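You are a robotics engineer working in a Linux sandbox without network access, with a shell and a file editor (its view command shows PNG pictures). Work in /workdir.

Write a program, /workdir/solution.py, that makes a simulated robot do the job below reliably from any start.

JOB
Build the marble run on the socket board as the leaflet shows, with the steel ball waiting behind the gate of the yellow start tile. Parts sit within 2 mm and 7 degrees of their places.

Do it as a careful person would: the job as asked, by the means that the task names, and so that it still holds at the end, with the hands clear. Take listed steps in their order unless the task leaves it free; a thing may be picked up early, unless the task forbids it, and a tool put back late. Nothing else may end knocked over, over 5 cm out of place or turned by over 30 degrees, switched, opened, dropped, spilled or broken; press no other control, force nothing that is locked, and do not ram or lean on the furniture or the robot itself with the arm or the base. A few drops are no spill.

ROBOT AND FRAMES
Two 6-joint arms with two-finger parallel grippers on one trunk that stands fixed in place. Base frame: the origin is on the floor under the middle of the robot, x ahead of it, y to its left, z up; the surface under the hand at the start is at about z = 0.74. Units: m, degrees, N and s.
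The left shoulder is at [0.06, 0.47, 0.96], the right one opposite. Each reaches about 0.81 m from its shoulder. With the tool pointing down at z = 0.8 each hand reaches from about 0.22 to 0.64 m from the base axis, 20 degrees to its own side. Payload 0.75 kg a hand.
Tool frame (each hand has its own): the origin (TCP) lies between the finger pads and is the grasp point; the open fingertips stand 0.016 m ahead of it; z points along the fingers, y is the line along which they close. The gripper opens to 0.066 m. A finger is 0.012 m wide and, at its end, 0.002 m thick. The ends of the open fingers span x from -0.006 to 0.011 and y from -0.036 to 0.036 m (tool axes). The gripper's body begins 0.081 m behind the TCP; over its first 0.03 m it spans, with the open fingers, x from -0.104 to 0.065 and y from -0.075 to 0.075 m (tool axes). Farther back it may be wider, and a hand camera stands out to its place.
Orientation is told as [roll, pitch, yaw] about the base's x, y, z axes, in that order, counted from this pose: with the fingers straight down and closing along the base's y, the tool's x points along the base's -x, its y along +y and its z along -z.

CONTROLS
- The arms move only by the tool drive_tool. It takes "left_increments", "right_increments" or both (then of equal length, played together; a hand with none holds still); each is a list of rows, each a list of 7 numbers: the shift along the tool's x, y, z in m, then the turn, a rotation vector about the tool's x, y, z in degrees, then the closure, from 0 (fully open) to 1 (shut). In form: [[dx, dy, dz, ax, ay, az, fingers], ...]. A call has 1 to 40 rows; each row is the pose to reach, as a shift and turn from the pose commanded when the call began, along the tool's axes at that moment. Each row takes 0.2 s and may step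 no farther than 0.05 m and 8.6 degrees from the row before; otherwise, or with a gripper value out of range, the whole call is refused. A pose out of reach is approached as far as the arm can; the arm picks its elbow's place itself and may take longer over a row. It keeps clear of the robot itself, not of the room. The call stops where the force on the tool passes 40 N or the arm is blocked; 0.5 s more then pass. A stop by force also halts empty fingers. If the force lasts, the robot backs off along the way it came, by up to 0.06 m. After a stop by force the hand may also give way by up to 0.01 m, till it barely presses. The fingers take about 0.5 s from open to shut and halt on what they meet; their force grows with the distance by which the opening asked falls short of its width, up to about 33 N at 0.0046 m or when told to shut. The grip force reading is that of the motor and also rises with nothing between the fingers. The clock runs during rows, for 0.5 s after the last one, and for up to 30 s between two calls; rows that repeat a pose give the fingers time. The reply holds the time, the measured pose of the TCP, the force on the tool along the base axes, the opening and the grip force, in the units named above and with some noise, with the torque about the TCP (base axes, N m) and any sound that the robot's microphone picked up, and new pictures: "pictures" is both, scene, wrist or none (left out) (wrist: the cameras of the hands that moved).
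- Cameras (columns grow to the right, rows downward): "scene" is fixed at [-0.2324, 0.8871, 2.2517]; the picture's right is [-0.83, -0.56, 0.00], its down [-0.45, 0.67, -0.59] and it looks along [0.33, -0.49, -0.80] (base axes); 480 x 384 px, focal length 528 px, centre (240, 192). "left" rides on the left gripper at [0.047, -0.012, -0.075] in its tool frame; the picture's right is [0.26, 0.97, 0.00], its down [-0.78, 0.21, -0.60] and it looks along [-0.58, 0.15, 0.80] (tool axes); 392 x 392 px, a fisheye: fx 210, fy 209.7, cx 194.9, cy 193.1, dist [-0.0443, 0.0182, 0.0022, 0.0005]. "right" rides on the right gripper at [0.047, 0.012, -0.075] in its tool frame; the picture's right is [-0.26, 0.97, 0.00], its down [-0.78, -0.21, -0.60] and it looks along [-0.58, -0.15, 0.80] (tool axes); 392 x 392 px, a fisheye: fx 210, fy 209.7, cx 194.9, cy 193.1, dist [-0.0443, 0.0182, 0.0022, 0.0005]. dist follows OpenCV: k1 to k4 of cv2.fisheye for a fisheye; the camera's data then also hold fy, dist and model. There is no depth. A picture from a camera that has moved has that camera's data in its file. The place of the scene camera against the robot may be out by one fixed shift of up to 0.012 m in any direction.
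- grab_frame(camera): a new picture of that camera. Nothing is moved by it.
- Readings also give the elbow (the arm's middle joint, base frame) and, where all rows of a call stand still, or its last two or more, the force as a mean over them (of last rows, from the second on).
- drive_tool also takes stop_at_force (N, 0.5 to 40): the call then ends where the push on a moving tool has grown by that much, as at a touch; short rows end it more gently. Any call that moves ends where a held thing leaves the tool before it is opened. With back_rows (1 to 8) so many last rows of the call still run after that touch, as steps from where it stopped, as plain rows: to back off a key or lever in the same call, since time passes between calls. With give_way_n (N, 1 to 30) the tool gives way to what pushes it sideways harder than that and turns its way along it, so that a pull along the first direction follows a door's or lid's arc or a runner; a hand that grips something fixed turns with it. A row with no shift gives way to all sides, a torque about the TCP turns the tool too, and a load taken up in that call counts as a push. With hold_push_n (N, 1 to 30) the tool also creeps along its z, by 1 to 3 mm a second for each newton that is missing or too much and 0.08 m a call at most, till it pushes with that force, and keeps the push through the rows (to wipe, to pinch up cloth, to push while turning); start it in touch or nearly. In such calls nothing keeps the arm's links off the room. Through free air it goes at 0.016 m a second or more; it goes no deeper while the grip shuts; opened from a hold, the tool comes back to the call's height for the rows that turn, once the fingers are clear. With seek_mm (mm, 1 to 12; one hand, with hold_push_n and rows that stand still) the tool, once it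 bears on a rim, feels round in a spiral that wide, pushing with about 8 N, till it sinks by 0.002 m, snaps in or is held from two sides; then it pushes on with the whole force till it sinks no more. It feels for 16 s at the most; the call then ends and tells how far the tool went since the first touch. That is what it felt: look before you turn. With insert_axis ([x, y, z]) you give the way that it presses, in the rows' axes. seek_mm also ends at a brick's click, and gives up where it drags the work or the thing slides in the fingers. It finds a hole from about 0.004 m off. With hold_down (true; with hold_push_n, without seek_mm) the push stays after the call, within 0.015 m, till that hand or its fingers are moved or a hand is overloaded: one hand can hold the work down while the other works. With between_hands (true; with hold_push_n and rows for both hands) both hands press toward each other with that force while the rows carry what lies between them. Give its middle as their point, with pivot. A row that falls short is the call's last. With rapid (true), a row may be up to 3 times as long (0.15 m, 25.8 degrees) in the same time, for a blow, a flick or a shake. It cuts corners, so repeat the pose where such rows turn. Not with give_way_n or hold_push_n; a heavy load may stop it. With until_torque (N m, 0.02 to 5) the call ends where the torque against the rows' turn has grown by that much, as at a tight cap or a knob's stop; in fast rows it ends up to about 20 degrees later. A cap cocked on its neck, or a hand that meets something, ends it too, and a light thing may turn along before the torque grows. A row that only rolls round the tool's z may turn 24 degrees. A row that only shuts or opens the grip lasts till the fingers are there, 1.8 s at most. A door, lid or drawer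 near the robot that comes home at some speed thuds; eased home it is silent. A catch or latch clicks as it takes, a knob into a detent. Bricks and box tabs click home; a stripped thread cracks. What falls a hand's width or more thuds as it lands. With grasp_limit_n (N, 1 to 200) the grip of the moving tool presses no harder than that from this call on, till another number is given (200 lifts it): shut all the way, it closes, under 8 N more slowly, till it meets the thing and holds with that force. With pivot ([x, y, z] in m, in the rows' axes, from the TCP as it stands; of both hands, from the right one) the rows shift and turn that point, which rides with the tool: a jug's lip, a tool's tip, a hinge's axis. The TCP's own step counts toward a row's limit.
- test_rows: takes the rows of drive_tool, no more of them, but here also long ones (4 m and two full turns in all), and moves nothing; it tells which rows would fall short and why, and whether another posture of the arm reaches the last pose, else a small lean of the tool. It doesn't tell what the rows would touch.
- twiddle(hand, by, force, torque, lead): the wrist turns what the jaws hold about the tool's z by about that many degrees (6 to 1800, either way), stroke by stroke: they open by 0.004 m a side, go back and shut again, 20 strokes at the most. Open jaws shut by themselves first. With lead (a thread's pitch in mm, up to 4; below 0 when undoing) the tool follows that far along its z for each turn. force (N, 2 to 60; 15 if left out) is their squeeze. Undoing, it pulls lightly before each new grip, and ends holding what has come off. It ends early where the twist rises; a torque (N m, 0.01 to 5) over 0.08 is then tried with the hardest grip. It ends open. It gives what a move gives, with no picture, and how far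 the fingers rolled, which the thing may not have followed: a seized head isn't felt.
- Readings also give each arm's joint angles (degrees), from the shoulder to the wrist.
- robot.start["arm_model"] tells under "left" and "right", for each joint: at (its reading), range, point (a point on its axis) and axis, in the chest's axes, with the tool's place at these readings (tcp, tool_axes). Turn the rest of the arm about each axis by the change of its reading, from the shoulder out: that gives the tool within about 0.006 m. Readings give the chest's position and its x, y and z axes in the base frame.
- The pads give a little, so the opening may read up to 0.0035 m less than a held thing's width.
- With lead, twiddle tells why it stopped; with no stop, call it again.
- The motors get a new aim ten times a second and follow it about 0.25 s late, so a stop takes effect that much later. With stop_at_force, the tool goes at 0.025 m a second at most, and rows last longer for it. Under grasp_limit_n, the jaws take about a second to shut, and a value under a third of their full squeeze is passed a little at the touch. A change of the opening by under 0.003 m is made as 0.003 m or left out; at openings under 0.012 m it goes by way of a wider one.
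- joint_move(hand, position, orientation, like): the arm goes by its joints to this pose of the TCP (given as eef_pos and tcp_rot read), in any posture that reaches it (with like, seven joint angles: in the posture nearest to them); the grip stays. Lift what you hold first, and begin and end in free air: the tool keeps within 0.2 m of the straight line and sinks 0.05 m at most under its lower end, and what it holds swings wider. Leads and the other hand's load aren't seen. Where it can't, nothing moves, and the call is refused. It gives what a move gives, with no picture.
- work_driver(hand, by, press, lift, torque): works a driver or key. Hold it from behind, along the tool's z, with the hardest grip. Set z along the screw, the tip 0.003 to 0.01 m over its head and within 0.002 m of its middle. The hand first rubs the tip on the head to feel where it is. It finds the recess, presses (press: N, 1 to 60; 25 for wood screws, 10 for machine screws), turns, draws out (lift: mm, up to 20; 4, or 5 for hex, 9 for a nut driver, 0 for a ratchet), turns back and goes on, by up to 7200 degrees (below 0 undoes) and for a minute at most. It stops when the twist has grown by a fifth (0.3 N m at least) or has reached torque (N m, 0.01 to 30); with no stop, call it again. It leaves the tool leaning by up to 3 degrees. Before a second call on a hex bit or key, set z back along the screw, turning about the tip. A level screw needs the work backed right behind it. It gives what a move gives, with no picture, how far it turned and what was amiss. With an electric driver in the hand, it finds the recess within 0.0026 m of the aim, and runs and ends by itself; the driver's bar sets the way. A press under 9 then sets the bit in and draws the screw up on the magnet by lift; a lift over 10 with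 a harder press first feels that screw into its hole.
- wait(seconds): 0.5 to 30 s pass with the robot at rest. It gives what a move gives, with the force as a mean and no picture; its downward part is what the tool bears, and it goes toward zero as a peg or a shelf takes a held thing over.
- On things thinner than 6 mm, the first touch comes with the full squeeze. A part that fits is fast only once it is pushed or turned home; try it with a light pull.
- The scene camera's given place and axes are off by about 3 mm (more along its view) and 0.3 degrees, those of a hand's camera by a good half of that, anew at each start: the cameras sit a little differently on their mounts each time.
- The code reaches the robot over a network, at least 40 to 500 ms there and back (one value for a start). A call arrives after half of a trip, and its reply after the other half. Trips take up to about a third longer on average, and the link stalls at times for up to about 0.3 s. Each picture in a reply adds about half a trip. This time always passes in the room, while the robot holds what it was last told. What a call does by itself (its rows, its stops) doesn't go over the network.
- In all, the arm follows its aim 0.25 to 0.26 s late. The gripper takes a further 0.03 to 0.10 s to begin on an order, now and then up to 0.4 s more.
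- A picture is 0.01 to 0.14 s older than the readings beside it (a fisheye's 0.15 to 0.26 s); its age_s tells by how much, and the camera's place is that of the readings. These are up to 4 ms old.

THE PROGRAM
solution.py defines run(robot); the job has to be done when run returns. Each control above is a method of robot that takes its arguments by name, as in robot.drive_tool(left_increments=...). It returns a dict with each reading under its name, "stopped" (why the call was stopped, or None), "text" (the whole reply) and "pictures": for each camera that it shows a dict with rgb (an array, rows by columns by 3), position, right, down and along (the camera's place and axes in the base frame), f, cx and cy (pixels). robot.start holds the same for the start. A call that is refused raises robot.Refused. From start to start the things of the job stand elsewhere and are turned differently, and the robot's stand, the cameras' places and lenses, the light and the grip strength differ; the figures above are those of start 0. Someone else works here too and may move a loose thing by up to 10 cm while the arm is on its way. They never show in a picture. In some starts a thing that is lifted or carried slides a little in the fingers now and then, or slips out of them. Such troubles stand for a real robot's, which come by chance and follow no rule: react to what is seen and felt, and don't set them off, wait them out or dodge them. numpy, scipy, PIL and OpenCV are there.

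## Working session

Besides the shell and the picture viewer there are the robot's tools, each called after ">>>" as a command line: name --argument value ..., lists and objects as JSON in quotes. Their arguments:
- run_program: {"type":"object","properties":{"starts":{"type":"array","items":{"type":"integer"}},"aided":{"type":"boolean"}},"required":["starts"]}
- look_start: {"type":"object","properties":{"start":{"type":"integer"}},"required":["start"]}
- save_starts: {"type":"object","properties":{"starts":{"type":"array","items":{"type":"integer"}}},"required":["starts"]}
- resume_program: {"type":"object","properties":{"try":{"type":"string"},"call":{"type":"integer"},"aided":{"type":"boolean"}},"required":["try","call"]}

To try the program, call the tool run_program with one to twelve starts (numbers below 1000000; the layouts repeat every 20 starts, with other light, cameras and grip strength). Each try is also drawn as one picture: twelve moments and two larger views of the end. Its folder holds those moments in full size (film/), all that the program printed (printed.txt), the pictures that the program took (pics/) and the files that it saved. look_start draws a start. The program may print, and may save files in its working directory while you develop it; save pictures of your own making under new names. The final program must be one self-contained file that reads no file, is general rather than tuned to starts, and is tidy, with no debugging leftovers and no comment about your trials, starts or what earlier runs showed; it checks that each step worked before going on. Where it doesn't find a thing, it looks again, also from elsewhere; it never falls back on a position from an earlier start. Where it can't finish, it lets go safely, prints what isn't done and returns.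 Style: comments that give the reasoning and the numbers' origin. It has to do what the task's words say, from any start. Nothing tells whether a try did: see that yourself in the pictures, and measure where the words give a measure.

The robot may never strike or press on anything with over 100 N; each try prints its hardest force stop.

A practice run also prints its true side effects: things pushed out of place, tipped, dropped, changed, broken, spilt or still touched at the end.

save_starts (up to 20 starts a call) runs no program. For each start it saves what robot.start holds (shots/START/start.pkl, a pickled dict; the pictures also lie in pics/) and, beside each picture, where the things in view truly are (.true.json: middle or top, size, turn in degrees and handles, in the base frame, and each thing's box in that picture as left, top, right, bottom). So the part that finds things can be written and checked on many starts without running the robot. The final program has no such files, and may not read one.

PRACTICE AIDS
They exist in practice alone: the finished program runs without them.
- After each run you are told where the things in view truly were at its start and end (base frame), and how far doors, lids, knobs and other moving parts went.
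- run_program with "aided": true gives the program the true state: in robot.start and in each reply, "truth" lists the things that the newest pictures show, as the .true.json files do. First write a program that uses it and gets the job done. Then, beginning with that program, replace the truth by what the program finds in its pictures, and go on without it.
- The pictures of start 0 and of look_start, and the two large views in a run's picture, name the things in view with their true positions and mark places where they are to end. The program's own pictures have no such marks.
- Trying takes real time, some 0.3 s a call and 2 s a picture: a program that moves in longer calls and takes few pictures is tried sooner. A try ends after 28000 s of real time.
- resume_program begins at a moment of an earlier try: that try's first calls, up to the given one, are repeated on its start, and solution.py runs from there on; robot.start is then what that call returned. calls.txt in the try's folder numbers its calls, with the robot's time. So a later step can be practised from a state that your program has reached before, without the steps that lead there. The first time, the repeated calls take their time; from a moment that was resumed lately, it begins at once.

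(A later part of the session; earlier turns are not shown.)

```bash
cd /workdir && cat src/10_geometry.py src/20_linkage.py src/30_pictures.py
```

```text
"""Build the marble run on the socket board, with the steel ball behind the start tile's gate.

The arms' readings are some millimetres and degrees out, and the parts fit to about
one millimetre.  So the work is steered by the hand cameras:

1. Each arm looks at the board's sockets from several postures, which tells its faults.
2. Each part is found on its tray, looked at from close by, and taken.
3. The part in the fingers and its seat are fitted in one and the same picture, so that
   the camera's own error drops out.  The part is lined up and let go just over its seat.
4. The seat is looked at again, and only then does the step count as done.
5. After any trouble the board and the run are checked, and the loose parts sought anew.

The order is risers, tiles, rails, ball.  At the end the tiles' turn and the whole run
are checked once more.
"""

import contextlib
import copy
import itertools
from collections import Counter, namedtuple

import cv2
import numpy as np
from scipy.spatial.transform import Rotation

MM = 1e-3
DEG = np.pi / 180
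inv = np.linalg.inv
norm = np.linalg.norm


class Trouble(Exception):
    """A step did not work out; the text says which."""

    repeats = 4   # after the same one so often, the step is given up


class NotFound(Trouble):
    repeats = 2   # each search takes in the whole table


# --------------------------------------------------------------------------
# Poses: 4 x 4 matrices, in metres and radians
# --------------------------------------------------------------------------

def frame(rotation=np.eye(3), position=(0, 0, 0)):
    pose = np.eye(4)
    pose[:3, :3] = rotation
    pose[:3, 3] = position
    return pose


def shift(x=0.0, y=0.0, z=0.0):
    return frame(position=(x, y, z))


def turn(axis, angle):
    """A turn about the axis "x", "y" or "z"."""
    i, j = {"x": (1, 2), "y": (2, 0), "z": (0, 1)}[axis]
    pose = np.eye(4)
    pose[i, i] = pose[j, j] = np.cos(angle)
    pose[j, i] = np.sin(angle)
    pose[i, j] = -pose[j, i]
    return pose


def level(x, y, z, yaw=0.0):
    return shift(x, y, z) @ turn("z", yaw)


def carry(pose, points):
    """Points given in a pose's own axes, in the axes that the pose is given in; for one pose or many."""
    origin = pose[:3, 3] if pose.ndim == 2 else pose[:, None, :3, 3]
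    return np.asarray(points) @ np.swapaxes(pose[..., :3, :3], -1, -2) + origin


def from_step(step):
    """Six numbers (shift, rotation vector) as a pose; for one step or many."""
    pose = np.zeros(step.shape[:-1] + (4, 4))
    pose[..., :3, :3] = Rotation.from_rotvec(step[..., 3:]).as_matrix()
    pose[..., :3, 3], pose[..., 3, 3] = step[..., :3], 1
    return pose


def to_step(pose):
    return np.r_[pose[:3, 3], Rotation.from_matrix(pose[:3, :3]).as_rotvec()]


def between(start, end, share):
    step = to_step(inv(start) @ end)
    return start @ from_step(share * step)


def wrap(angle, period=2 * np.pi):
    return (angle + period / 2) % period - period / 2


def yaw_of(pose):
    return np.arctan2(pose[1, 0] - pose[0, 1], pose[0, 0] + pose[1, 1])


def lean_of(pose):
    return np.arccos(np.clip(pose[2, 2], -1, 1))


def apart(a, b):
    """The distance between two poses, seen from above."""
    return norm(a[:2, 3] - b[:2, 3])


def angle_between(a, b):
    """The turn from one pose to another, or to each of many."""
    return np.arccos(np.clip(((a[:3, :3] * b[..., :3, :3]).sum((-1, -2)) - 1) / 2, -1, 1))


def ramp(values, zero, one):
    return np.clip((values - zero) / (one - zero), 0, 1)


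def unit(vectors):
    return vectors / np.maximum(norm(vectors, axis=-1, keepdims=True), 1e-12)


# --------------------------------------------------------------------------
# The arms' linkage (lengths and ranges from robot.start["arm_model"])
# --------------------------------------------------------------------------

SIDE = {"left": 1, "right": -1}
UPPER_ARM = np.array([0.06, 0.0, 0.3])
FOREARM = 0.3
WRIST_TO_TCP = 0.1998
DOWN = frame(np.diag([-1.0, 1.0, -1.0]))   # the tool at roll = pitch = yaw = 0

# The joints are kept well inside their ranges.  With the elbow straighter than
# 40 degrees its friction reads as 40 N and stops the call, and with the wrist
# straighter than 15 degrees the rows fall short.
JOINT_LOW = np.array([-120, -40, 40, -150, 15, -168]) * DEG
JOINT_HIGH = np.array([120, 68, 150, 150, 115, 168]) * DEG


def shoulder(side):
    return np.array([0.06, 0.47 * SIDE[side], 0.96])


def chain(side, q):
    """The TCP's pose at the joint angles q, and a point and the axis of each joint."""
    links = (None, None, UPPER_ARM, (0, 0, FOREARM), None, None)
    pose = shift(*shoulder(side))
    points, axes = [], []
    for link, axis, angle in zip(links, "zyyzyz", q):
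        if link is not None:
            pose = pose @ shift(*link)
        pose = pose @ turn(axis, angle)
        points.append(pose[:3, 3])
        axes.append(pose[:3, "xyz".index(axis)])
    return pose @ shift(z=WRIST_TO_TCP), np.array(points), np.array(axes)


def jacobian(side, q):
    """How the TCP shifts and turns (base axes) with each joint."""
    pose, points, axes = chain(side, q)
    return np.r_[np.cross(axes, pose[:3, 3] - points).T, axes.T]


def joints_for(side, pose):
    """The inverse of chain for one pose or many, elbow up; beyond the reach it gives a straight elbow."""
    x, y, z = (pose[..., :3, 3] - pose[..., :3, 2] * WRIST_TO_TCP - shoulder(side)).T
    upper, crook = norm(UPPER_ARM), np.arctan2(UPPER_ARM[0], UPPER_ARM[2])
    bend = np.arccos(np.clip((x * x + y * y + z * z - upper ** 2 - FOREARM ** 2) / (2 * upper * FOREARM), -1, 1))
    q1 = np.arctan2(y, x)
    q2 = np.arctan2(np.hypot(x, y), z) - crook - np.arctan2(FOREARM * np.sin(bend), upper + FOREARM * np.cos(bend))
    q3 = bend + crook
    rest = Rotation.from_euler("zy", -np.array([q1, q2 + q3]).T).as_matrix() @ pose[..., :3, :3]
    return np.array([q1, q2, q3, np.arctan2(rest[..., 1, 2], rest[..., 0, 2]),
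                     np.arccos(np.clip(rest[..., 2, 2], -1, 1)), np.arctan2(rest[..., 2, 1], -rest[..., 2, 0])]).T


def joint_room(q):
    """How far each joint is from the nearer of its limits; below 0 if beyond it."""
    return np.minimum(q - JOINT_LOW, JOINT_HIGH - q)


def weight_torques(side, q):
    """The links' weight on each joint, in N m; rough masses do, as their effect is fitted."""
    pose, points, axes = chain(side, q)
    masses = (((points[0] + points[2]) / 2, 0.8, 1), ((points[2] + points[3]) / 2, 0.8, 2),
              (points[3] + 0.09 * pose[:3, 2], 0.9, 5))
    torques = np.zeros(6)
    for centre, mass, last in masses:
        lever = centre - points[:last + 1]
        torques[:last + 1] += 9.81 * mass * (lever[:, 0] * axes[:last + 1, 1] - lever[:, 1] * axes[:last + 1, 0])
    return torques


def read_pose(side, reply):
    rotation = Rotation.from_euler("xyz", reply[side + "_tcp_rot"], degrees=True).as_matrix()
    return frame(rotation @ DOWN[:3, :3], reply[side + "_eef_pos"])


def read_joints(side, reply):
    """The joint angles, sharpened by the TCP's reading: their 0.1 degree is 1 mm at the hand."""
    s = -SIDE[side]
    q = np.array(reply[side + "_joint angles"])[[0, 1, 3, 4, 5, 6]] * DEG * [s, 1, 1, s, 1, s]
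    read, own = read_pose(side, reply), chain(side, q)[0]
    miss = np.r_[(read - own)[:3, 3], to_step(read @ inv(own))[3:]]
    rounding = np.repeat([0.1 * MM, 0.05 * DEG], 3)
    rows = jacobian(side, q) / rounding[:, None]
    return q + np.linalg.solve(rows.T @ rows + np.eye(6) / (0.06 * DEG) ** 2, rows.T @ (miss / rounding))


class Linkage:
    """Where the hand truly is at given motor readings.

    The faults are an offset of each joint, the give of joints 2 to 5 per N m of
    weight, and a small shift and turn of the hand on the wrist.
    """

    SPREAD = np.r_[[2 * DEG] * 6, [0.6 * DEG] * 4, [0.7 * MM] * 3, [0.15 * DEG] * 3]

    def __init__(self, side, faults=np.zeros(16)):
        self.side = side
        self.faults = faults
        self.hand = from_step(faults[10:])

    def bend(self, q):
        return self.faults[:6] + np.r_[0, self.faults[6:10], 0] * weight_torques(self.side, q)

    def tool(self, q):
        return chain(self.side, q + self.bend(q))[0] @ self.hand

    def solve(self, pose):
        """The readings at which the tool is truly at this pose."""
        true = joints_for(self.side, pose @ inv(self.hand))
        return true - self.bend(true - self.bend(true))


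# --------------------------------------------------------------------------
# Pictures, and fitting a thing's edges to them
# --------------------------------------------------------------------------

def plan_grid(reach, cell):
    ticks = np.arange(-round(reach / cell), round(reach / cell) + 1) * cell
    return np.meshgrid(ticks, ticks)


class Shot:
    """A hand camera's picture, the camera's true pose (eye) and the pixels that the hand leaves free."""

    def __init__(self, picture, eye=np.eye(4)):
        self.rgb = np.asarray(picture["rgb"], np.float32)
        self.focal = np.array([picture["f"], picture["fy"]])
        self.centre = np.array([picture["cx"], picture["cy"]])
        self.dist = np.r_[np.asarray(picture["dist"])[::-1], 1.0]
        self.eye = eye
        self.free = np.zeros(self.rgb.shape[:2], np.uint8)
        # The fisheye's circle ends at about 225 px.
        cv2.circle(self.free, tuple(int(c) for c in self.centre), 216, 1, -1)
        self.free[:4] = self.free[-4:] = self.free[:, :4] = self.free[:, -4:] = 0
        self.blocks = []

    def behind(self, solids):
        """The same shot, with more upright cylinders in the way."""
        shot = copy.copy(self)
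        shot.blocks = self.blocks + list(solids)
        return shot

    def blurred(self, pixels):
        shot = copy.copy(self)
        shot.rgb = cv2.GaussianBlur(self.rgb, (0, 0), pixels)
        return shot

    def pixels(self, points):
        seen = (points - self.eye[:3, 3]) @ self.eye[:3, :3]
        radius = np.maximum(np.hypot(seen[..., 0], seen[..., 1]), 1e-12)
        angle = np.minimum(np.arctan2(radius, seen[..., 2]), 1.5)
        scale = angle * np.polyval(self.dist, angle ** 2) / radius
        return seen[..., :2] * scale[..., None] * self.focal + self.centre

    def along_sight(self, pose, height):
        """A pose, slid along the line of sight to another height."""
        sight = (pose - self.eye)[:3, 3]
        return shift(*sight * (height - pose[2, 3]) / sight[2]) @ pose

    def sample(self, pixels, image=None, how=cv2.INTER_LINEAR):
        image = self.rgb if image is None else image
        flat = np.asarray(pixels, np.float32).reshape(-1, pixels.shape[-2], 2)
        return cv2.remap(image, flat, None, how).reshape(pixels.shape[:-1] + image.shape[2:])

    def shows(self, points):
        """Which points are hidden neither by the hand nor by an upright cylinder in blocks."""
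        shown = self.sample(self.pixels(points), self.free, cv2.INTER_NEAREST) > 0
        x, y, z = np.moveaxis(points, -1, 0)
        eye_x, eye_y, eye_z = self.eye[:3, 3]
        slope_x, slope_y = (eye_x - x) / np.maximum(eye_z - z, 1e-6), (eye_y - y) / np.maximum(eye_z - z, 1e-6)
        steep = 1 / np.maximum(slope_x ** 2 + slope_y ** 2, 1e-9)
        for (middle_x, middle_y), radius, low, high in self.blocks:
            # Up the line of sight to where it passes nearest to the cylinder's axis.
            rise = ((middle_x - x) * slope_x + (middle_y - y) * slope_y) * steep
            rise = np.minimum(np.maximum(rise, np.maximum(low - z, 0)), high - z)
            shown &= (rise < 0) | (np.hypot(x + slope_x * rise - middle_x, y + slope_y * rise - middle_y) > radius)
        return shown

    def plan(self, pose, reach, cell):
        """The square of the plane z = 0 of a pose, seen straight on (rows along its y): colours, shown, points."""
        x, y = plan_grid(reach, cell)
        points = carry(pose, np.dstack([x, y, 0 * x]))
        return self.sample(self.pixels(points)), self.shows(points), points


class Edges:
    """Points on a thing's edges in its own axes.

    Each has the edge's direction, a direction across it, and the weights of red,
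    green and blue in what grows across it (all 0: any change of colour will do).
    """

    def __init__(self, points, along, across, grows):
        self.points = np.asarray(points, float)
        self.along, self.across, self.grows = (
            np.broadcast_to(np.asarray(a, float), self.points.shape) for a in (along, across, grows))

    def fields(self):
        return self.points, self.along, self.across, self.grows

    def __add__(self, other):
        return Edges(*map(np.concatenate, zip(self.fields(), other.fields())))

    def __getitem__(self, chosen):
        return Edges(*(field[chosen] for field in self.fields()))

    def at(self, pose):
        rotation = pose[:3, :3].T
        return Edges(carry(pose, self.points), self.along @ rotation, self.across @ rotation, self.grows)


ANY = np.zeros(3)
BRIGHT = np.ones(3) / 3
RED, GREEN, BLUE = np.eye(3)


def joined(pieces):
    pieces = list(pieces)
    return sum(pieces[1:], pieces[0])


def line(start, end, across, grows, count):
    start, end = np.array(start, float), np.array(end, float)
    share = (np.arange(count)[:, None] + 0.5) / count
    return Edges(start + (end - start) * share, unit(end - start), across, grows)


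def arc(radius, z, grows, count, first=0.0, last=360.0, middle=(0.0, 0.0)):
    """Part of a level circle, between two angles in degrees; across is outward."""
    angle = (first + (np.arange(count) + 0.5) * (last - first) / count) * DEG
    out = np.c_[np.cos(angle), np.sin(angle), 0 * angle]
    return Edges(out * radius + [*middle, z], np.c_[-out[:, 1], out[:, 0], 0 * angle], out, grows)


def hexagon(apothem, z, grows, count):
    """The straight part of a hexagon's sides, two of which face along x."""
    side = line((apothem, -0.45 * apothem, z), (apothem, 0.45 * apothem, z), (1, 0, 0), grows, count)
    return joined(side.at(turn("z", k * 60 * DEG)) for k in range(6))


def edge_strength(change, grows):
    """How well changes of colour across edges (..., edges, 3) agree with what is to grow there."""
    return np.where(grows.any(-1), (change * grows).sum(-1), norm(change, axis=-1) / np.sqrt(3))


def match_scores(shot, poses, edges, blur=1.0, full=12.0):
    """For each of many poses, the share of the shown edges that have a step of `full` grey levels."""
    poses = np.asarray(poses)
    image = cv2.GaussianBlur(shot.rgb, (0, 0), 0.7 * blur)
    step = 1.2 * blur * norm(poses[0, :3, 3] - shot.eye[:3, 3]) / shot.focal[0] * edges.across
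    near, far = carry(poses, edges.points - step), carry(poses, edges.points + step)
    change = shot.sample(shot.pixels(far), image) - shot.sample(shot.pixels(near), image)
    shown = shot.shows(near) & shot.shows(far)
    strength = np.tanh(edge_strength(change, edges.grows) / full)
    return (strength * shown).sum(1) / np.maximum(shown.sum(1), 0.3 * shown.shape[1])


def search(shot, guess, edges, spread):
    """The pose near a guess at which edges match best: random tries, drawn ever closer around the best so far."""
    draws = np.random.default_rng(0)
    steps = np.zeros((1, 6))
    # To save time, what other things hide is worked out for the guess alone.
    edges = edges[shot.shows(carry(guess, edges.points))]
    if len(edges.points) < 6:
        return guess
    shot = copy.copy(shot)
    shot.blocks = []
    for scale, blur, count in ((1.0, 2.0, 2000), (0.35, 1.6, 800), (0.15, 1.2, 500), (0.07, 1.0, 500)):
        steps = np.r_[steps, draws.choice(steps, count) + scale * draws.normal(size=(count, 6))]
        scores = match_scores(shot, guess @ from_step(steps * spread), edges, blur, 25) - 0.008 * (steps ** 2).sum(1)
        steps = steps[np.argsort(-scores)[:25]]
    return guess @ from_step(steps[0] * spread)


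def nearest_steps(shot, edges, span):
    """Look up to span px to both sides of each edge: the best step's pixel, the normal, the
    step's height, and +1 or -1 as the picture gets brighter or darker along the normal."""
    pixel = shot.pixels(edges.points)
    along = unit(shot.pixels(edges.points + 0.1 * MM * edges.along) - pixel)
    normal = along[:, ::-1] * [-1, 1]
    normal *= np.sign((normal * (shot.pixels(edges.points + 0.1 * MM * edges.across) - pixel)).sum(1))[:, None]
    ticks = np.arange(-span - 1.5, span + 1.51, 0.5)
    comb = pixel[:, None] + normal[:, None] * ticks[:, None]
    colour = sum(shot.sample(comb + k * along[:, None], how=cv2.INTER_CUBIC) for k in (-1, 0, 1)) / 3
    change = colour[:, 2:] - colour[:, :-2]
    slope = edge_strength((change[:, :-2] + 2 * change[:, 1:-1] + change[:, 2:]) / 4, edges.grows[:, None])
    before, here, after, ticks = slope[:, :-2], slope[:, 1:-1], slope[:, 2:], ticks[3:-3]
    peaks = np.where((here >= before) & (here > after), here, 0)
    best = np.arange(len(pixel)), np.argmax(peaks * np.exp(-0.5 * (ticks / span) ** 2), 1)
    curve = np.minimum(before[best] - 2 * here[best] + after[best], -1e-6)
    offset = ticks[best[1]] + np.clip(0.25 * (before[best] - after[best]) / curve, -0.5, 0.5)
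    return pixel + normal * offset[:, None], normal, peaks[best], np.sign(change[:, 2:-2][best].sum(-1))


class Fit(namedtuple("Fit", "pose information matched shown")):
    """A fitted pose, how firmly the picture holds its six numbers, and how many of the shown edge points match."""

    def holds(self, share, least=10):
        return self.matched >= max(least, share * self.shown)


def fit_edges(shot, pose, edges, slack, spans=(3, 2, 1.5), expected=None, faint=3.0):
    """Shift and turn a thing till its edges lie on the picture's.

    slack is how far each of the six numbers of a step from the expected pose may be
    out.  A seventh unknown takes up that bright areas grow by some tenths of a pixel.
    """
    expected = pose if expected is None else expected
    prior = 1 / np.r_[slack, 0.2] ** 2
    glow = 0.0
    for span in spans:
        own = edges[shot.shows(carry(pose, edges.points))]
        if len(own.points) < 6:
            return Fit(pose, np.zeros((6, 6)), 0, 0)
        found, normal, height, rises = nearest_steps(shot, own.at(pose), span)
        trust = np.clip(height / faint - 1, 0, 1)
        for round_ in range(4):
            points = carry(pose, own.points)
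            pixel = shot.pixels(points)
            pull = np.stack([((shot.pixels(points + 1e-6 * axis) - pixel) * normal).sum(1) * 1e6
                             for axis in pose[:3, :3].T], 1)
            rows = np.c_[pull, np.cross(own.points, pull), -rises]
            miss = ((found - pixel) * normal).sum(1) - glow * rows[:, 6]
            # Neighbouring points err together, so each counts as good to 0.4 px only.
            weight = trust / (1 + (miss / max(0.6, span / (1 + round_))) ** 2) ** 2 / 0.4 ** 2
            information = rows.T @ (rows * weight[:, None])
            step = np.linalg.solve(information + np.diag(prior), rows.T @ (weight * miss)
                                   - prior * np.r_[to_step(inv(expected) @ pose), glow])
            pose, glow = pose @ from_step(step[:6]), glow + step[6]
    information = information[:6, :6] - np.outer(information[:6, 6], information[6, :6]) / (information[6, 6] + prior[6])
    return Fit(pose, information, int(((np.abs(miss) < 0.8) & (height > faint)).sum()), len(miss))


def slack(across, up, lean, yaw):
    """A fit's slack from mm across, mm up, degrees of lean and degrees of yaw."""
    return np.array([across * MM, across * MM, up * MM, lean * DEG, lean * DEG, yaw * DEG])
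```

```bash
cd /workdir && cat src/35_hand.py src/40_board.py src/50_arm.py
```

```text
# --------------------------------------------------------------------------
# The hand as its own camera sees it
# --------------------------------------------------------------------------

FULL_GAP = 0.066
PINCH = shift(3.6 * MM, 0, 16.3 * MM)   # midway between the fingertips' edges, where the toed-in fingers grip


def tool_pose(position, heading, tilt=0.0, roll=0.0):
    """The tool with its camera behind it as seen along heading, and its fingers tilted that way."""
    return level(*position, heading) @ turn("x", roll) @ turn("y", -tilt) @ DOWN


def drawn_back(tool, height):
    """The tool raised within the plane of its fingers, so that they slide past what lies between them."""
    way = np.array([0, 0, 1]) - tool[2, 1] * tool[:3, 1]
    return shift(*way * height / way[2]) @ tool


def nominal_mount(side):
    """The camera in the tool's axes, as the robot's description gives it."""
    s = SIDE[side]
    axes = np.array([[0.26 * s, 0.97, 0.0], [-0.78, 0.21 * s, -0.6], [-0.58, 0.15 * s, 0.8]]).T
    return frame(Rotation.from_matrix(axes).as_matrix(), (0.047, -0.012 * s, -0.075))


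def finger_corners(gap, s):
    """One finger's outline, measured in hand pictures: the near and the far corner of its
    tip, a point up its far edge and one up its back (s is the sign of its y)."""
    corners = np.array([(8.8, 0.1, 16.8), (-1.6, 0.1, 16.8), (-23.1, 5.8, -45), (16.7, 19.6, -25)]) * MM
    return (corners + (0, gap / 2, 0)) * (1, s, 1)


def hand_points(gap):
    """Points on the outside of the fingers and of the gripper's body."""
    points = []
    for s in (-1, 1):
        near, far, up, back = finger_corners(gap, s)
        outer = np.array([0, s, 0]) * MM
        for tip, root in ((near + 2 * outer, back), (far + 2 * outer, up + 20 * outer), (near, back - 16 * outer), (far, up)):
            points += [tip + share * (root - tip) for share in (0, 0.12, 0.3, 0.6, 1)]
    body = itertools.product(np.linspace(-104, 65, 7), np.linspace(-75, 75, 7))
    return np.array(points + [np.array([x, y, -81]) * MM for x, y in body if x in (-104, 65) or abs(y) == 75])


def finger_edges(gap):
    pieces = []
    for s in (-1, 1):
        near, far, up, back = finger_corners(gap, s)
        pieces += [line(near + 0.15 * (far - near), far + 0.15 * (near - far), (0, -s, 0), BRIGHT, 6),
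                   line(far + 0.03 * (up - far), up, (0, -s, 0), BRIGHT, 14),
                   line(near + 0.05 * (back - near), back, (1, 0, 0.3), BRIGHT, 14)]
    return joined(pieces)


def find_mount(side, pictures, gap):
    """The camera's true place on the hand, from the fingers' outline.

    The brightest of several pictures at each pixel shows the black fingers on a light ground.
    """
    shot = Shot({**pictures[0], "rgb": np.max([p["rgb"] for p in pictures], 0)}, nominal_mount(side))
    edges = finger_edges(gap)
    # The cameras are off by about 1 mm across their view and 2 mm along it.
    steps = itertools.product(np.arange(-4, 4.1, 0.5), np.arange(-4, 4.1, 0.5), np.arange(-7, 7.1, 1))
    tries = [shift(*shot.eye[:3, :3] @ step * MM) for step in np.array(list(steps))]
    first = tries[np.argmax(match_scores(shot, tries, edges, full=60))]
    fit = fit_edges(shot, first, edges, slack(3, 3, 0.2, 0.2), expected=np.eye(4), faint=8)
    if not fit.holds(0.7):
        raise Trouble(f"the {side} camera does not show its fingers clearly")
    return inv(fit.pose) @ shot.eye


def mask_hand(shot, tool, gap):
    """Strike the fingers, their knuckles and the palm out of a shot's free pixels."""
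    hidden = np.zeros_like(shot.free)
    for s in (-1, 1):
        near, far, up, back = finger_corners(gap, s)
        knuckle = [back + np.array([x, s * y, z]) * MM for x, y, z in ((6, 4, -6), (10, 25, -15), (-20, 60, -45))]
        corners = np.array([near, back, *knuckle, far + 1.4 * (up - far), far, near])
        outline = np.concatenate([np.linspace(a, b, 8) for a, b in zip(corners, corners[1:])])
        cv2.fillPoly(hidden, [np.int32(np.round(shot.pixels(carry(tool, outline))))], 1)
    hidden[340:] = 1
    shot.free[cv2.dilate(hidden, np.ones((5, 5), np.uint8)) > 0] = 0


# --------------------------------------------------------------------------
# The board, which also serves to calibrate the arms
# --------------------------------------------------------------------------

TABLE_Z = 0.74
BOARD_HEIGHT = 0.016
BOARD_Z = TABLE_Z + BOARD_HEIGHT
PITCH = 0.060
ROW = PITCH * np.sqrt(3) / 2

# Board axes: the origin on its top in the middle, x along the rows, y from the row of six to the row of four.
SOCKETS = np.array([(x * PITCH, y * ROW, 0) for y, count in ((-1, 6), (0, 5), (1, 4))
                    for x in np.arange(count) - (count - 1) / 2])
CORNERS = SOCKETS[[0, 11, 14, 5]]
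BOARD_MARGIN = 0.0357   # from a corner socket's middle to the rounded outline

# The white print has much more blue in it than the tan sockets or the wooden table.
SOCKET_EDGES = joined(hexagon(15 * MM, 0, BLUE, 5).at(shift(*socket)) for socket in SOCKETS)


def board_stencil(cell, yaw):
    """A filter that answers to the board's pattern: dark sockets in a white field, and no white around it."""
    x, y = plan_grid(0.23, cell)
    points = carry(turn("z", -yaw), np.dstack([x, y, 0 * x]))
    distance = norm(points[:, :, None] - SOCKETS, axis=-1).min(-1)
    zones = (distance < 0.014, (distance > 0.019) & (distance < 0.032), (distance > 0.042) & (distance < 0.062))
    return np.float32(sum(w * zone / zone.sum() for w, zone in zip((-0.7, 1.0, -0.3), zones)))


def search_board(shot, built=()):
    """Fit the board, knowing nothing but its height and the (kind, pose) of what is built on it; None if it isn't seen."""
    cell = 0.005
    ahead = shot.eye[:3, 3] + 0.1 * shot.eye[:3, 2]
    colours, shown, points = shot.plan(shift(ahead[0], ahead[1], BOARD_Z), 0.5, cell)
    if not shown.any():
        return None
    dark, light = np.percentile(colours[shown][:, 2], [40, 96])
    white = np.float32(np.where(shown, np.clip((colours[..., 2] - dark) / (light - dark + 1), 0, 1) - 0.5, 0))
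    guesses = []
    for yaw in np.arange(0, 360, 5) * DEG:
        answer = cv2.filter2D(white, -1, board_stencil(cell, yaw), borderType=cv2.BORDER_CONSTANT)
        for _ in range(2):
            row, column = np.unravel_index(np.argmax(answer), answer.shape)
            guesses.append((answer[row, column], level(*points[row, column], yaw)))
            cv2.circle(answer, (int(column), int(row)), 8, -1.0, -1)
    # A guess that is one socket out, or turned round, also answers well; the true one explains the most edges.
    guesses.sort(key=lambda guess: -guess[0])
    fits = [fit_edges(shot.behind(solid for kind, pose in built for solid in kind.solids(board @ pose)), board,
                      SOCKET_EDGES, slack(30, 15, 5, 5), (8, 6, 4, 3, 2, 1.5)) for _, board in guesses[:12]]
    # The leaflet's drawings of the board fit as well as the board does, but they stand upright.
    # Later on, parts that have gone astray may hide some sockets.
    fits = [fit for fit in fits if lean_of(fit.pose) < 20 * DEG and fit.holds(*((0.77, 180) if built else (0.9, 270)))]
    return max(fits, key=lambda fit: 2 * fit.matched - fit.shown, default=None)


class Calibration:
    """Both arms' faults and the board's place, fitted to the pictures that show the board."""

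    Sighting = namedtuple("Sighting", "side q board_in_tool weight")

    def __init__(self):
        self.reset()

    def reset(self):
        self.linkage = {side: Linkage(side) for side in SIDE}
        self.place = None     # x, y, z and yaw of the board
        self.sightings = []

    @property
    def board(self):
        return level(*self.place)

    def add(self, side, q, fit):
        if self.place is None:
            self.place = np.r_[fit.pose[:3, 3], yaw_of(fit.pose)]
        # Beside the picture's own doubt, the readings leave 0.2 mm and 0.05 degrees open at the hand.
        lever = inv(fit.pose) @ self.linkage[side].tool(q)
        spread = np.eye(6)
        spread[:3, 3:] = np.cross(lever[:3, 3], np.eye(3)).T
        doubt = inv(fit.information + 1e-3 * np.eye(6)) + spread @ np.diag(slack(0.2, 0.2, 0.05, 0.05) ** 2) @ spread.T
        self.sightings.append(self.Sighting(side, q, inv(lever), np.linalg.cholesky(inv(doubt)).T))
        for _ in range(3):
            self.improve()

    @staticmethod
    def misses(sighting, values):
        """A sighting's six errors in standard deviations, given its arm's faults and the board's place."""
        board = Linkage(sighting.side, values[:16]).tool(sighting.q) @ sighting.board_in_tool
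        return sighting.weight @ to_step(inv(board) @ level(*values[16:]))

    def worst_miss(self):
        return max(norm(self.misses(s, np.r_[self.linkage[s.side].faults, self.place])) for s in self.sightings)

    def improve(self):
        values = np.r_[self.linkage["left"].faults, self.linkage["right"].faults, self.place]
        usual = np.r_[np.zeros(32), self.place[:2], BOARD_Z, self.place[3]]
        prior = 1 / np.r_[Linkage.SPREAD, Linkage.SPREAD, 1, 1, 2 * MM, 1] ** 2
        normal, pull = np.diag(prior), prior * (usual - values)
        for sighting in self.sightings:
            first = 16 * list(SIDE).index(sighting.side)
            own = np.r_[first:first + 16, 32:36]
            miss = self.misses(sighting, values[own])
            rows = np.array([miss - self.misses(sighting, values[own] + 1e-6 * e) for e in np.eye(20)]).T * 1e6
            normal[np.ix_(own, own)] += rows.T @ rows
            pull[own] += rows.T @ miss
        values = values + np.linalg.solve(normal, pull)
        self.linkage = {side: Linkage(side, values[16 * k:16 * k + 16]) for k, side in enumerate(SIDE)}
        self.place = values[32:]


# --------------------------------------------------------------------------
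# Moving an arm
# --------------------------------------------------------------------------

def resting(side, q):
    """The command at which the joints rest at q; they sag in proportion to their load."""
    return q - np.array([0, 0.18, 0.075, 0.6, 0.6, 0]) * DEG * weight_torques(side, q)


def stiction(side, q):
    """How far beyond that a command must lead for a joint to move (command less reading, going both ways)."""
    return np.array([0.18, 0.38 + 0.095 * weight_torques(side, q)[1], 0.47, 0.33, 0.28, 0.35]) * DEG


def bearing(side, position):
    offset = np.asarray(position)[:2] - shoulder(side)[:2]
    return np.arctan2(offset[1], offset[0])


class Arm:
    """One arm, moved in true poses and with its joints' friction allowed for."""

    def __init__(self, robot, side, calibration):
        self.robot, self.side, self.calibration = robot, side, calibration
        self.mount = nominal_mount(side)
        self.closure = 0.0
        self.picture = robot.start["pictures"].get(side)
        self.read(robot.start)
        self.command = read_pose(side, robot.start)   # rows count from it

    @property
    def linkage(self):
        return self.calibration.linkage[self.side]

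    @property
    def tool(self):
        return self.linkage.tool(self.q)

    def read(self, reply):
        self.q = read_joints(self.side, reply)
        self.gap = reply[self.side + "_finger_gap"]

    def can_reach(self, pose, spare=0.0):
        return joint_room(self.linkage.solve(pose)).min() >= spare

    def strain(self, poses):
        """A cost for each of many poses that grows toward the joints' limits; infinite close to them."""
        usual = self.linkage.bend(np.array([0, 45, 70, 0, 50, 0]) * DEG)
        room = joint_room(joints_for(self.side, poses) - usual)
        return np.where(room.min(1) > 3 * DEG, 2 * (ramp(room, 15 * DEG, 0) ** 2).sum(1), np.inf)

    def swing(self, q):
        """Go by joint_move, which also sets the command anew; only for free air."""
        self.command = chain(self.side, resting(self.side, q))[0]
        angles = Rotation.from_matrix((self.command @ DOWN)[:3, :3]).as_euler("xyz", degrees=True)
        try:
            self.robot.joint_move(hand=self.side, position=self.command[:3, 3].tolist(), orientation=angles.tolist())
        except self.robot.Refused as refusal:
            raise Trouble(f"the {self.side} arm refused a move: {refusal}") from refusal
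        # It returns as the arm arrives, and a picture is up to 0.26 s old.
        self.read(self.robot.wait(seconds=0.5))

    def play(self, commands):
        """Send joint commands, one a row; steps that are too long for a row are split."""
        poses, last = [], self.command
        for q in commands:
            pose = chain(self.side, q)[0]
            step = to_step(inv(last) @ pose)
            parts = 1 + int(max(norm(step[:3]) / 0.049, norm(step[3:]) / (8.5 * DEG)))
            poses += [between(last, pose, (k + 1) / parts) for k in range(parts)]
            last = pose
        for first in range(0, len(poses), 40):
            batch = poses[first:first + 40]
            steps = [to_step(inv(self.command) @ pose) for pose in batch]
            rows = [np.r_[step[:3], step[3:] / DEG, self.closure].tolist() for step in steps]
            reply = self.robot.drive_tool(**{self.side + "_increments": rows})
            self.read(reply)
            self.command = batch[-1]
            if reply["stopped"] or "out of reach" in reply["text"]:
                self.swing(self.q)
                raise Trouble(f"the {self.side} arm was stopped: {reply['stopped'] or 'out of reach'}")

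    def follow(self, path):
        """Go through joint readings, one a row, each joint's command leading it by its friction."""
        commands, lead, last = [], np.zeros(6), self.q
        for q in path:
            lead = np.clip(lead + (q - last) / (0.15 * DEG), -1, 1)
            commands.append(resting(self.side, q) + lead * stiction(self.side, q))
            last = q
        self.play(commands + [commands[-1], resting(self.side, last)])

    def straight(self, start, end, speed):
        step = to_step(inv(start) @ end)
        rows = 1 + int(max(norm(step[:3]) / (0.2 * speed), norm(step[3:]) / (7 * DEG)))
        return [self.linkage.solve(between(start, end, (k + 1) / rows)) for k in range(rows)]

    def move(self, *poses, speed=0.15):
        """Go in straight lines through true poses."""
        self.follow([q for a, b in zip((self.tool,) + poses, poses) for q in self.straight(a, b, speed)])

    def sweep(self, start, end, speed=0.2):
        """The way between two poses by the joints, at a height that changes evenly."""
        q0, q1 = self.linkage.solve(start), self.linkage.solve(end)
        rows = 1 + int(max(norm((end - start)[:3, 3]) / (0.2 * speed), np.abs(q1 - q0).max() / (7 * DEG)))
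        path = []
        for share in np.arange(1, rows + 1) / rows:
            q = q0 + share * (q1 - q0)
            pose = self.linkage.tool(q)
            pose[2, 3] = start[2, 3] + share * (end[2, 3] - start[2, 3])
            lifted = self.linkage.solve(pose)
            path.append(lifted if joint_room(lifted).min() > -3 * DEG else q)
        return path

    def lever(self, point):
        """How a point that rides with the tool shifts and turns with each joint."""
        _, points, axes = chain(self.side, self.q + self.linkage.bend(self.q))
        return np.r_[np.cross(axes, point - points).T, axes.T]

    @staticmethod
    def best_nudge(effects, miss):
        """The step of all joints but the shoulder that leaves the least miss, though each joint that moves adds scatter."""
        scatter = np.array([0.08, 0.2, 0.12, 0.18, 0.16]) * DEG
        long = 1.5 * DEG   # longer steps are shunned: they gain little where two joints nearly do the same
        options = []
        for used in list(itertools.product((0, 1), repeat=5))[1:]:
            rows = effects * used
            step = np.linalg.solve(rows.T @ rows + np.eye(5) / long ** 2, rows.T @ miss)
            options.append((norm(rows @ step - miss) ** 2 + norm(step / long) ** 2 + norm(rows * scatter) ** 2 / 2, step))
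        return np.insert(min(options, key=lambda option: option[0])[1], 1, 0.0)

    def line_up(self, held, goal, within, above, tries=14):
        """Bring what rides on the tool (held) to where lowering the shoulder alone takes it to the goal.

        The joints move in jerks of about 0.2 degrees.  That is 2 mm from the shoulder
        but 0.6 mm from the wrist, so the wrist is nudged till a jerk lands well.  This is
        done so far above the goal that nothing is touched; within is in the goal's axes.
        """
        heading = turn("z", -np.arctan2(goal[1, 0], goal[0, 0]))[:3, :3]
        weights = np.delete(np.kron(np.eye(2), heading) / within[:, None], 2, 0)
        for number in range(tries):
            now = self.tool @ held
            lever = self.lever(now[:3, 3])
            miss = np.r_[(goal - now)[:3, 3], to_step(goal @ inv(now))[3:]]
            high = -miss[2]
            # Whatever changes the height will be made up for by the shoulder.
            levelled = weights @ (np.eye(6) - np.outer(lever[:, 1] / lever[2, 1], np.eye(6)[2]))
            miss, others = levelled @ miss, levelled @ np.delete(lever, 1, 1)
            if norm(miss) < 1.35 + 0.05 * number:
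                return True
            step = self.best_nudge(others, miss)
            # Any joint may go a jerk farther than it is meant to.
            lowest = high + lever[2] @ step - norm(lever[2] * (step != 0)) * 0.25 * DEG
            if min(high, lowest) < above - 2.5 * MM:
                self.lower(min(high, lowest) - above)
                continue
            stick = stiction(self.side, self.q)
            far = np.abs(step) > 0.3 * DEG
            rest = resting(self.side, self.q + np.where(far, step, 0))
            push = np.where(far, stick, np.maximum(np.abs(step) / 0.22, 1.3 * stick)) * np.sign(step)
            self.play([rest + push] * (2 if far.any() else 1) + [rest])
        return False

    def lower(self, depth, speed=0.02):
        """Lower the hand by the shoulder alone, so that the other joints stay as they were lined up."""
        angle = -depth / self.lever(self.tool[:3, 3])[2, 1]
        rows = 1 + int(abs(depth) / (0.2 * speed))
        self.follow([self.q + np.eye(6)[1] * angle * (k + 1) / rows for k in range(rows)])

    def set_gap(self, gap):
        """Open or shut the fingers while the arm rests."""
        self.closure = float(np.clip(1 - gap / FULL_GAP, 0, 1))
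        self.play([resting(self.side, self.q)] * 2)

    def shot(self):
        """The latest picture, with the camera's pose as now calibrated."""
        shot = Shot(self.picture, self.tool @ self.mount)
        mask_hand(shot, self.tool, self.gap)
        return shot

    def look(self):
        self.picture = self.robot.grab_frame(camera=self.side)["pictures"][self.side]
        return self.shot()
```

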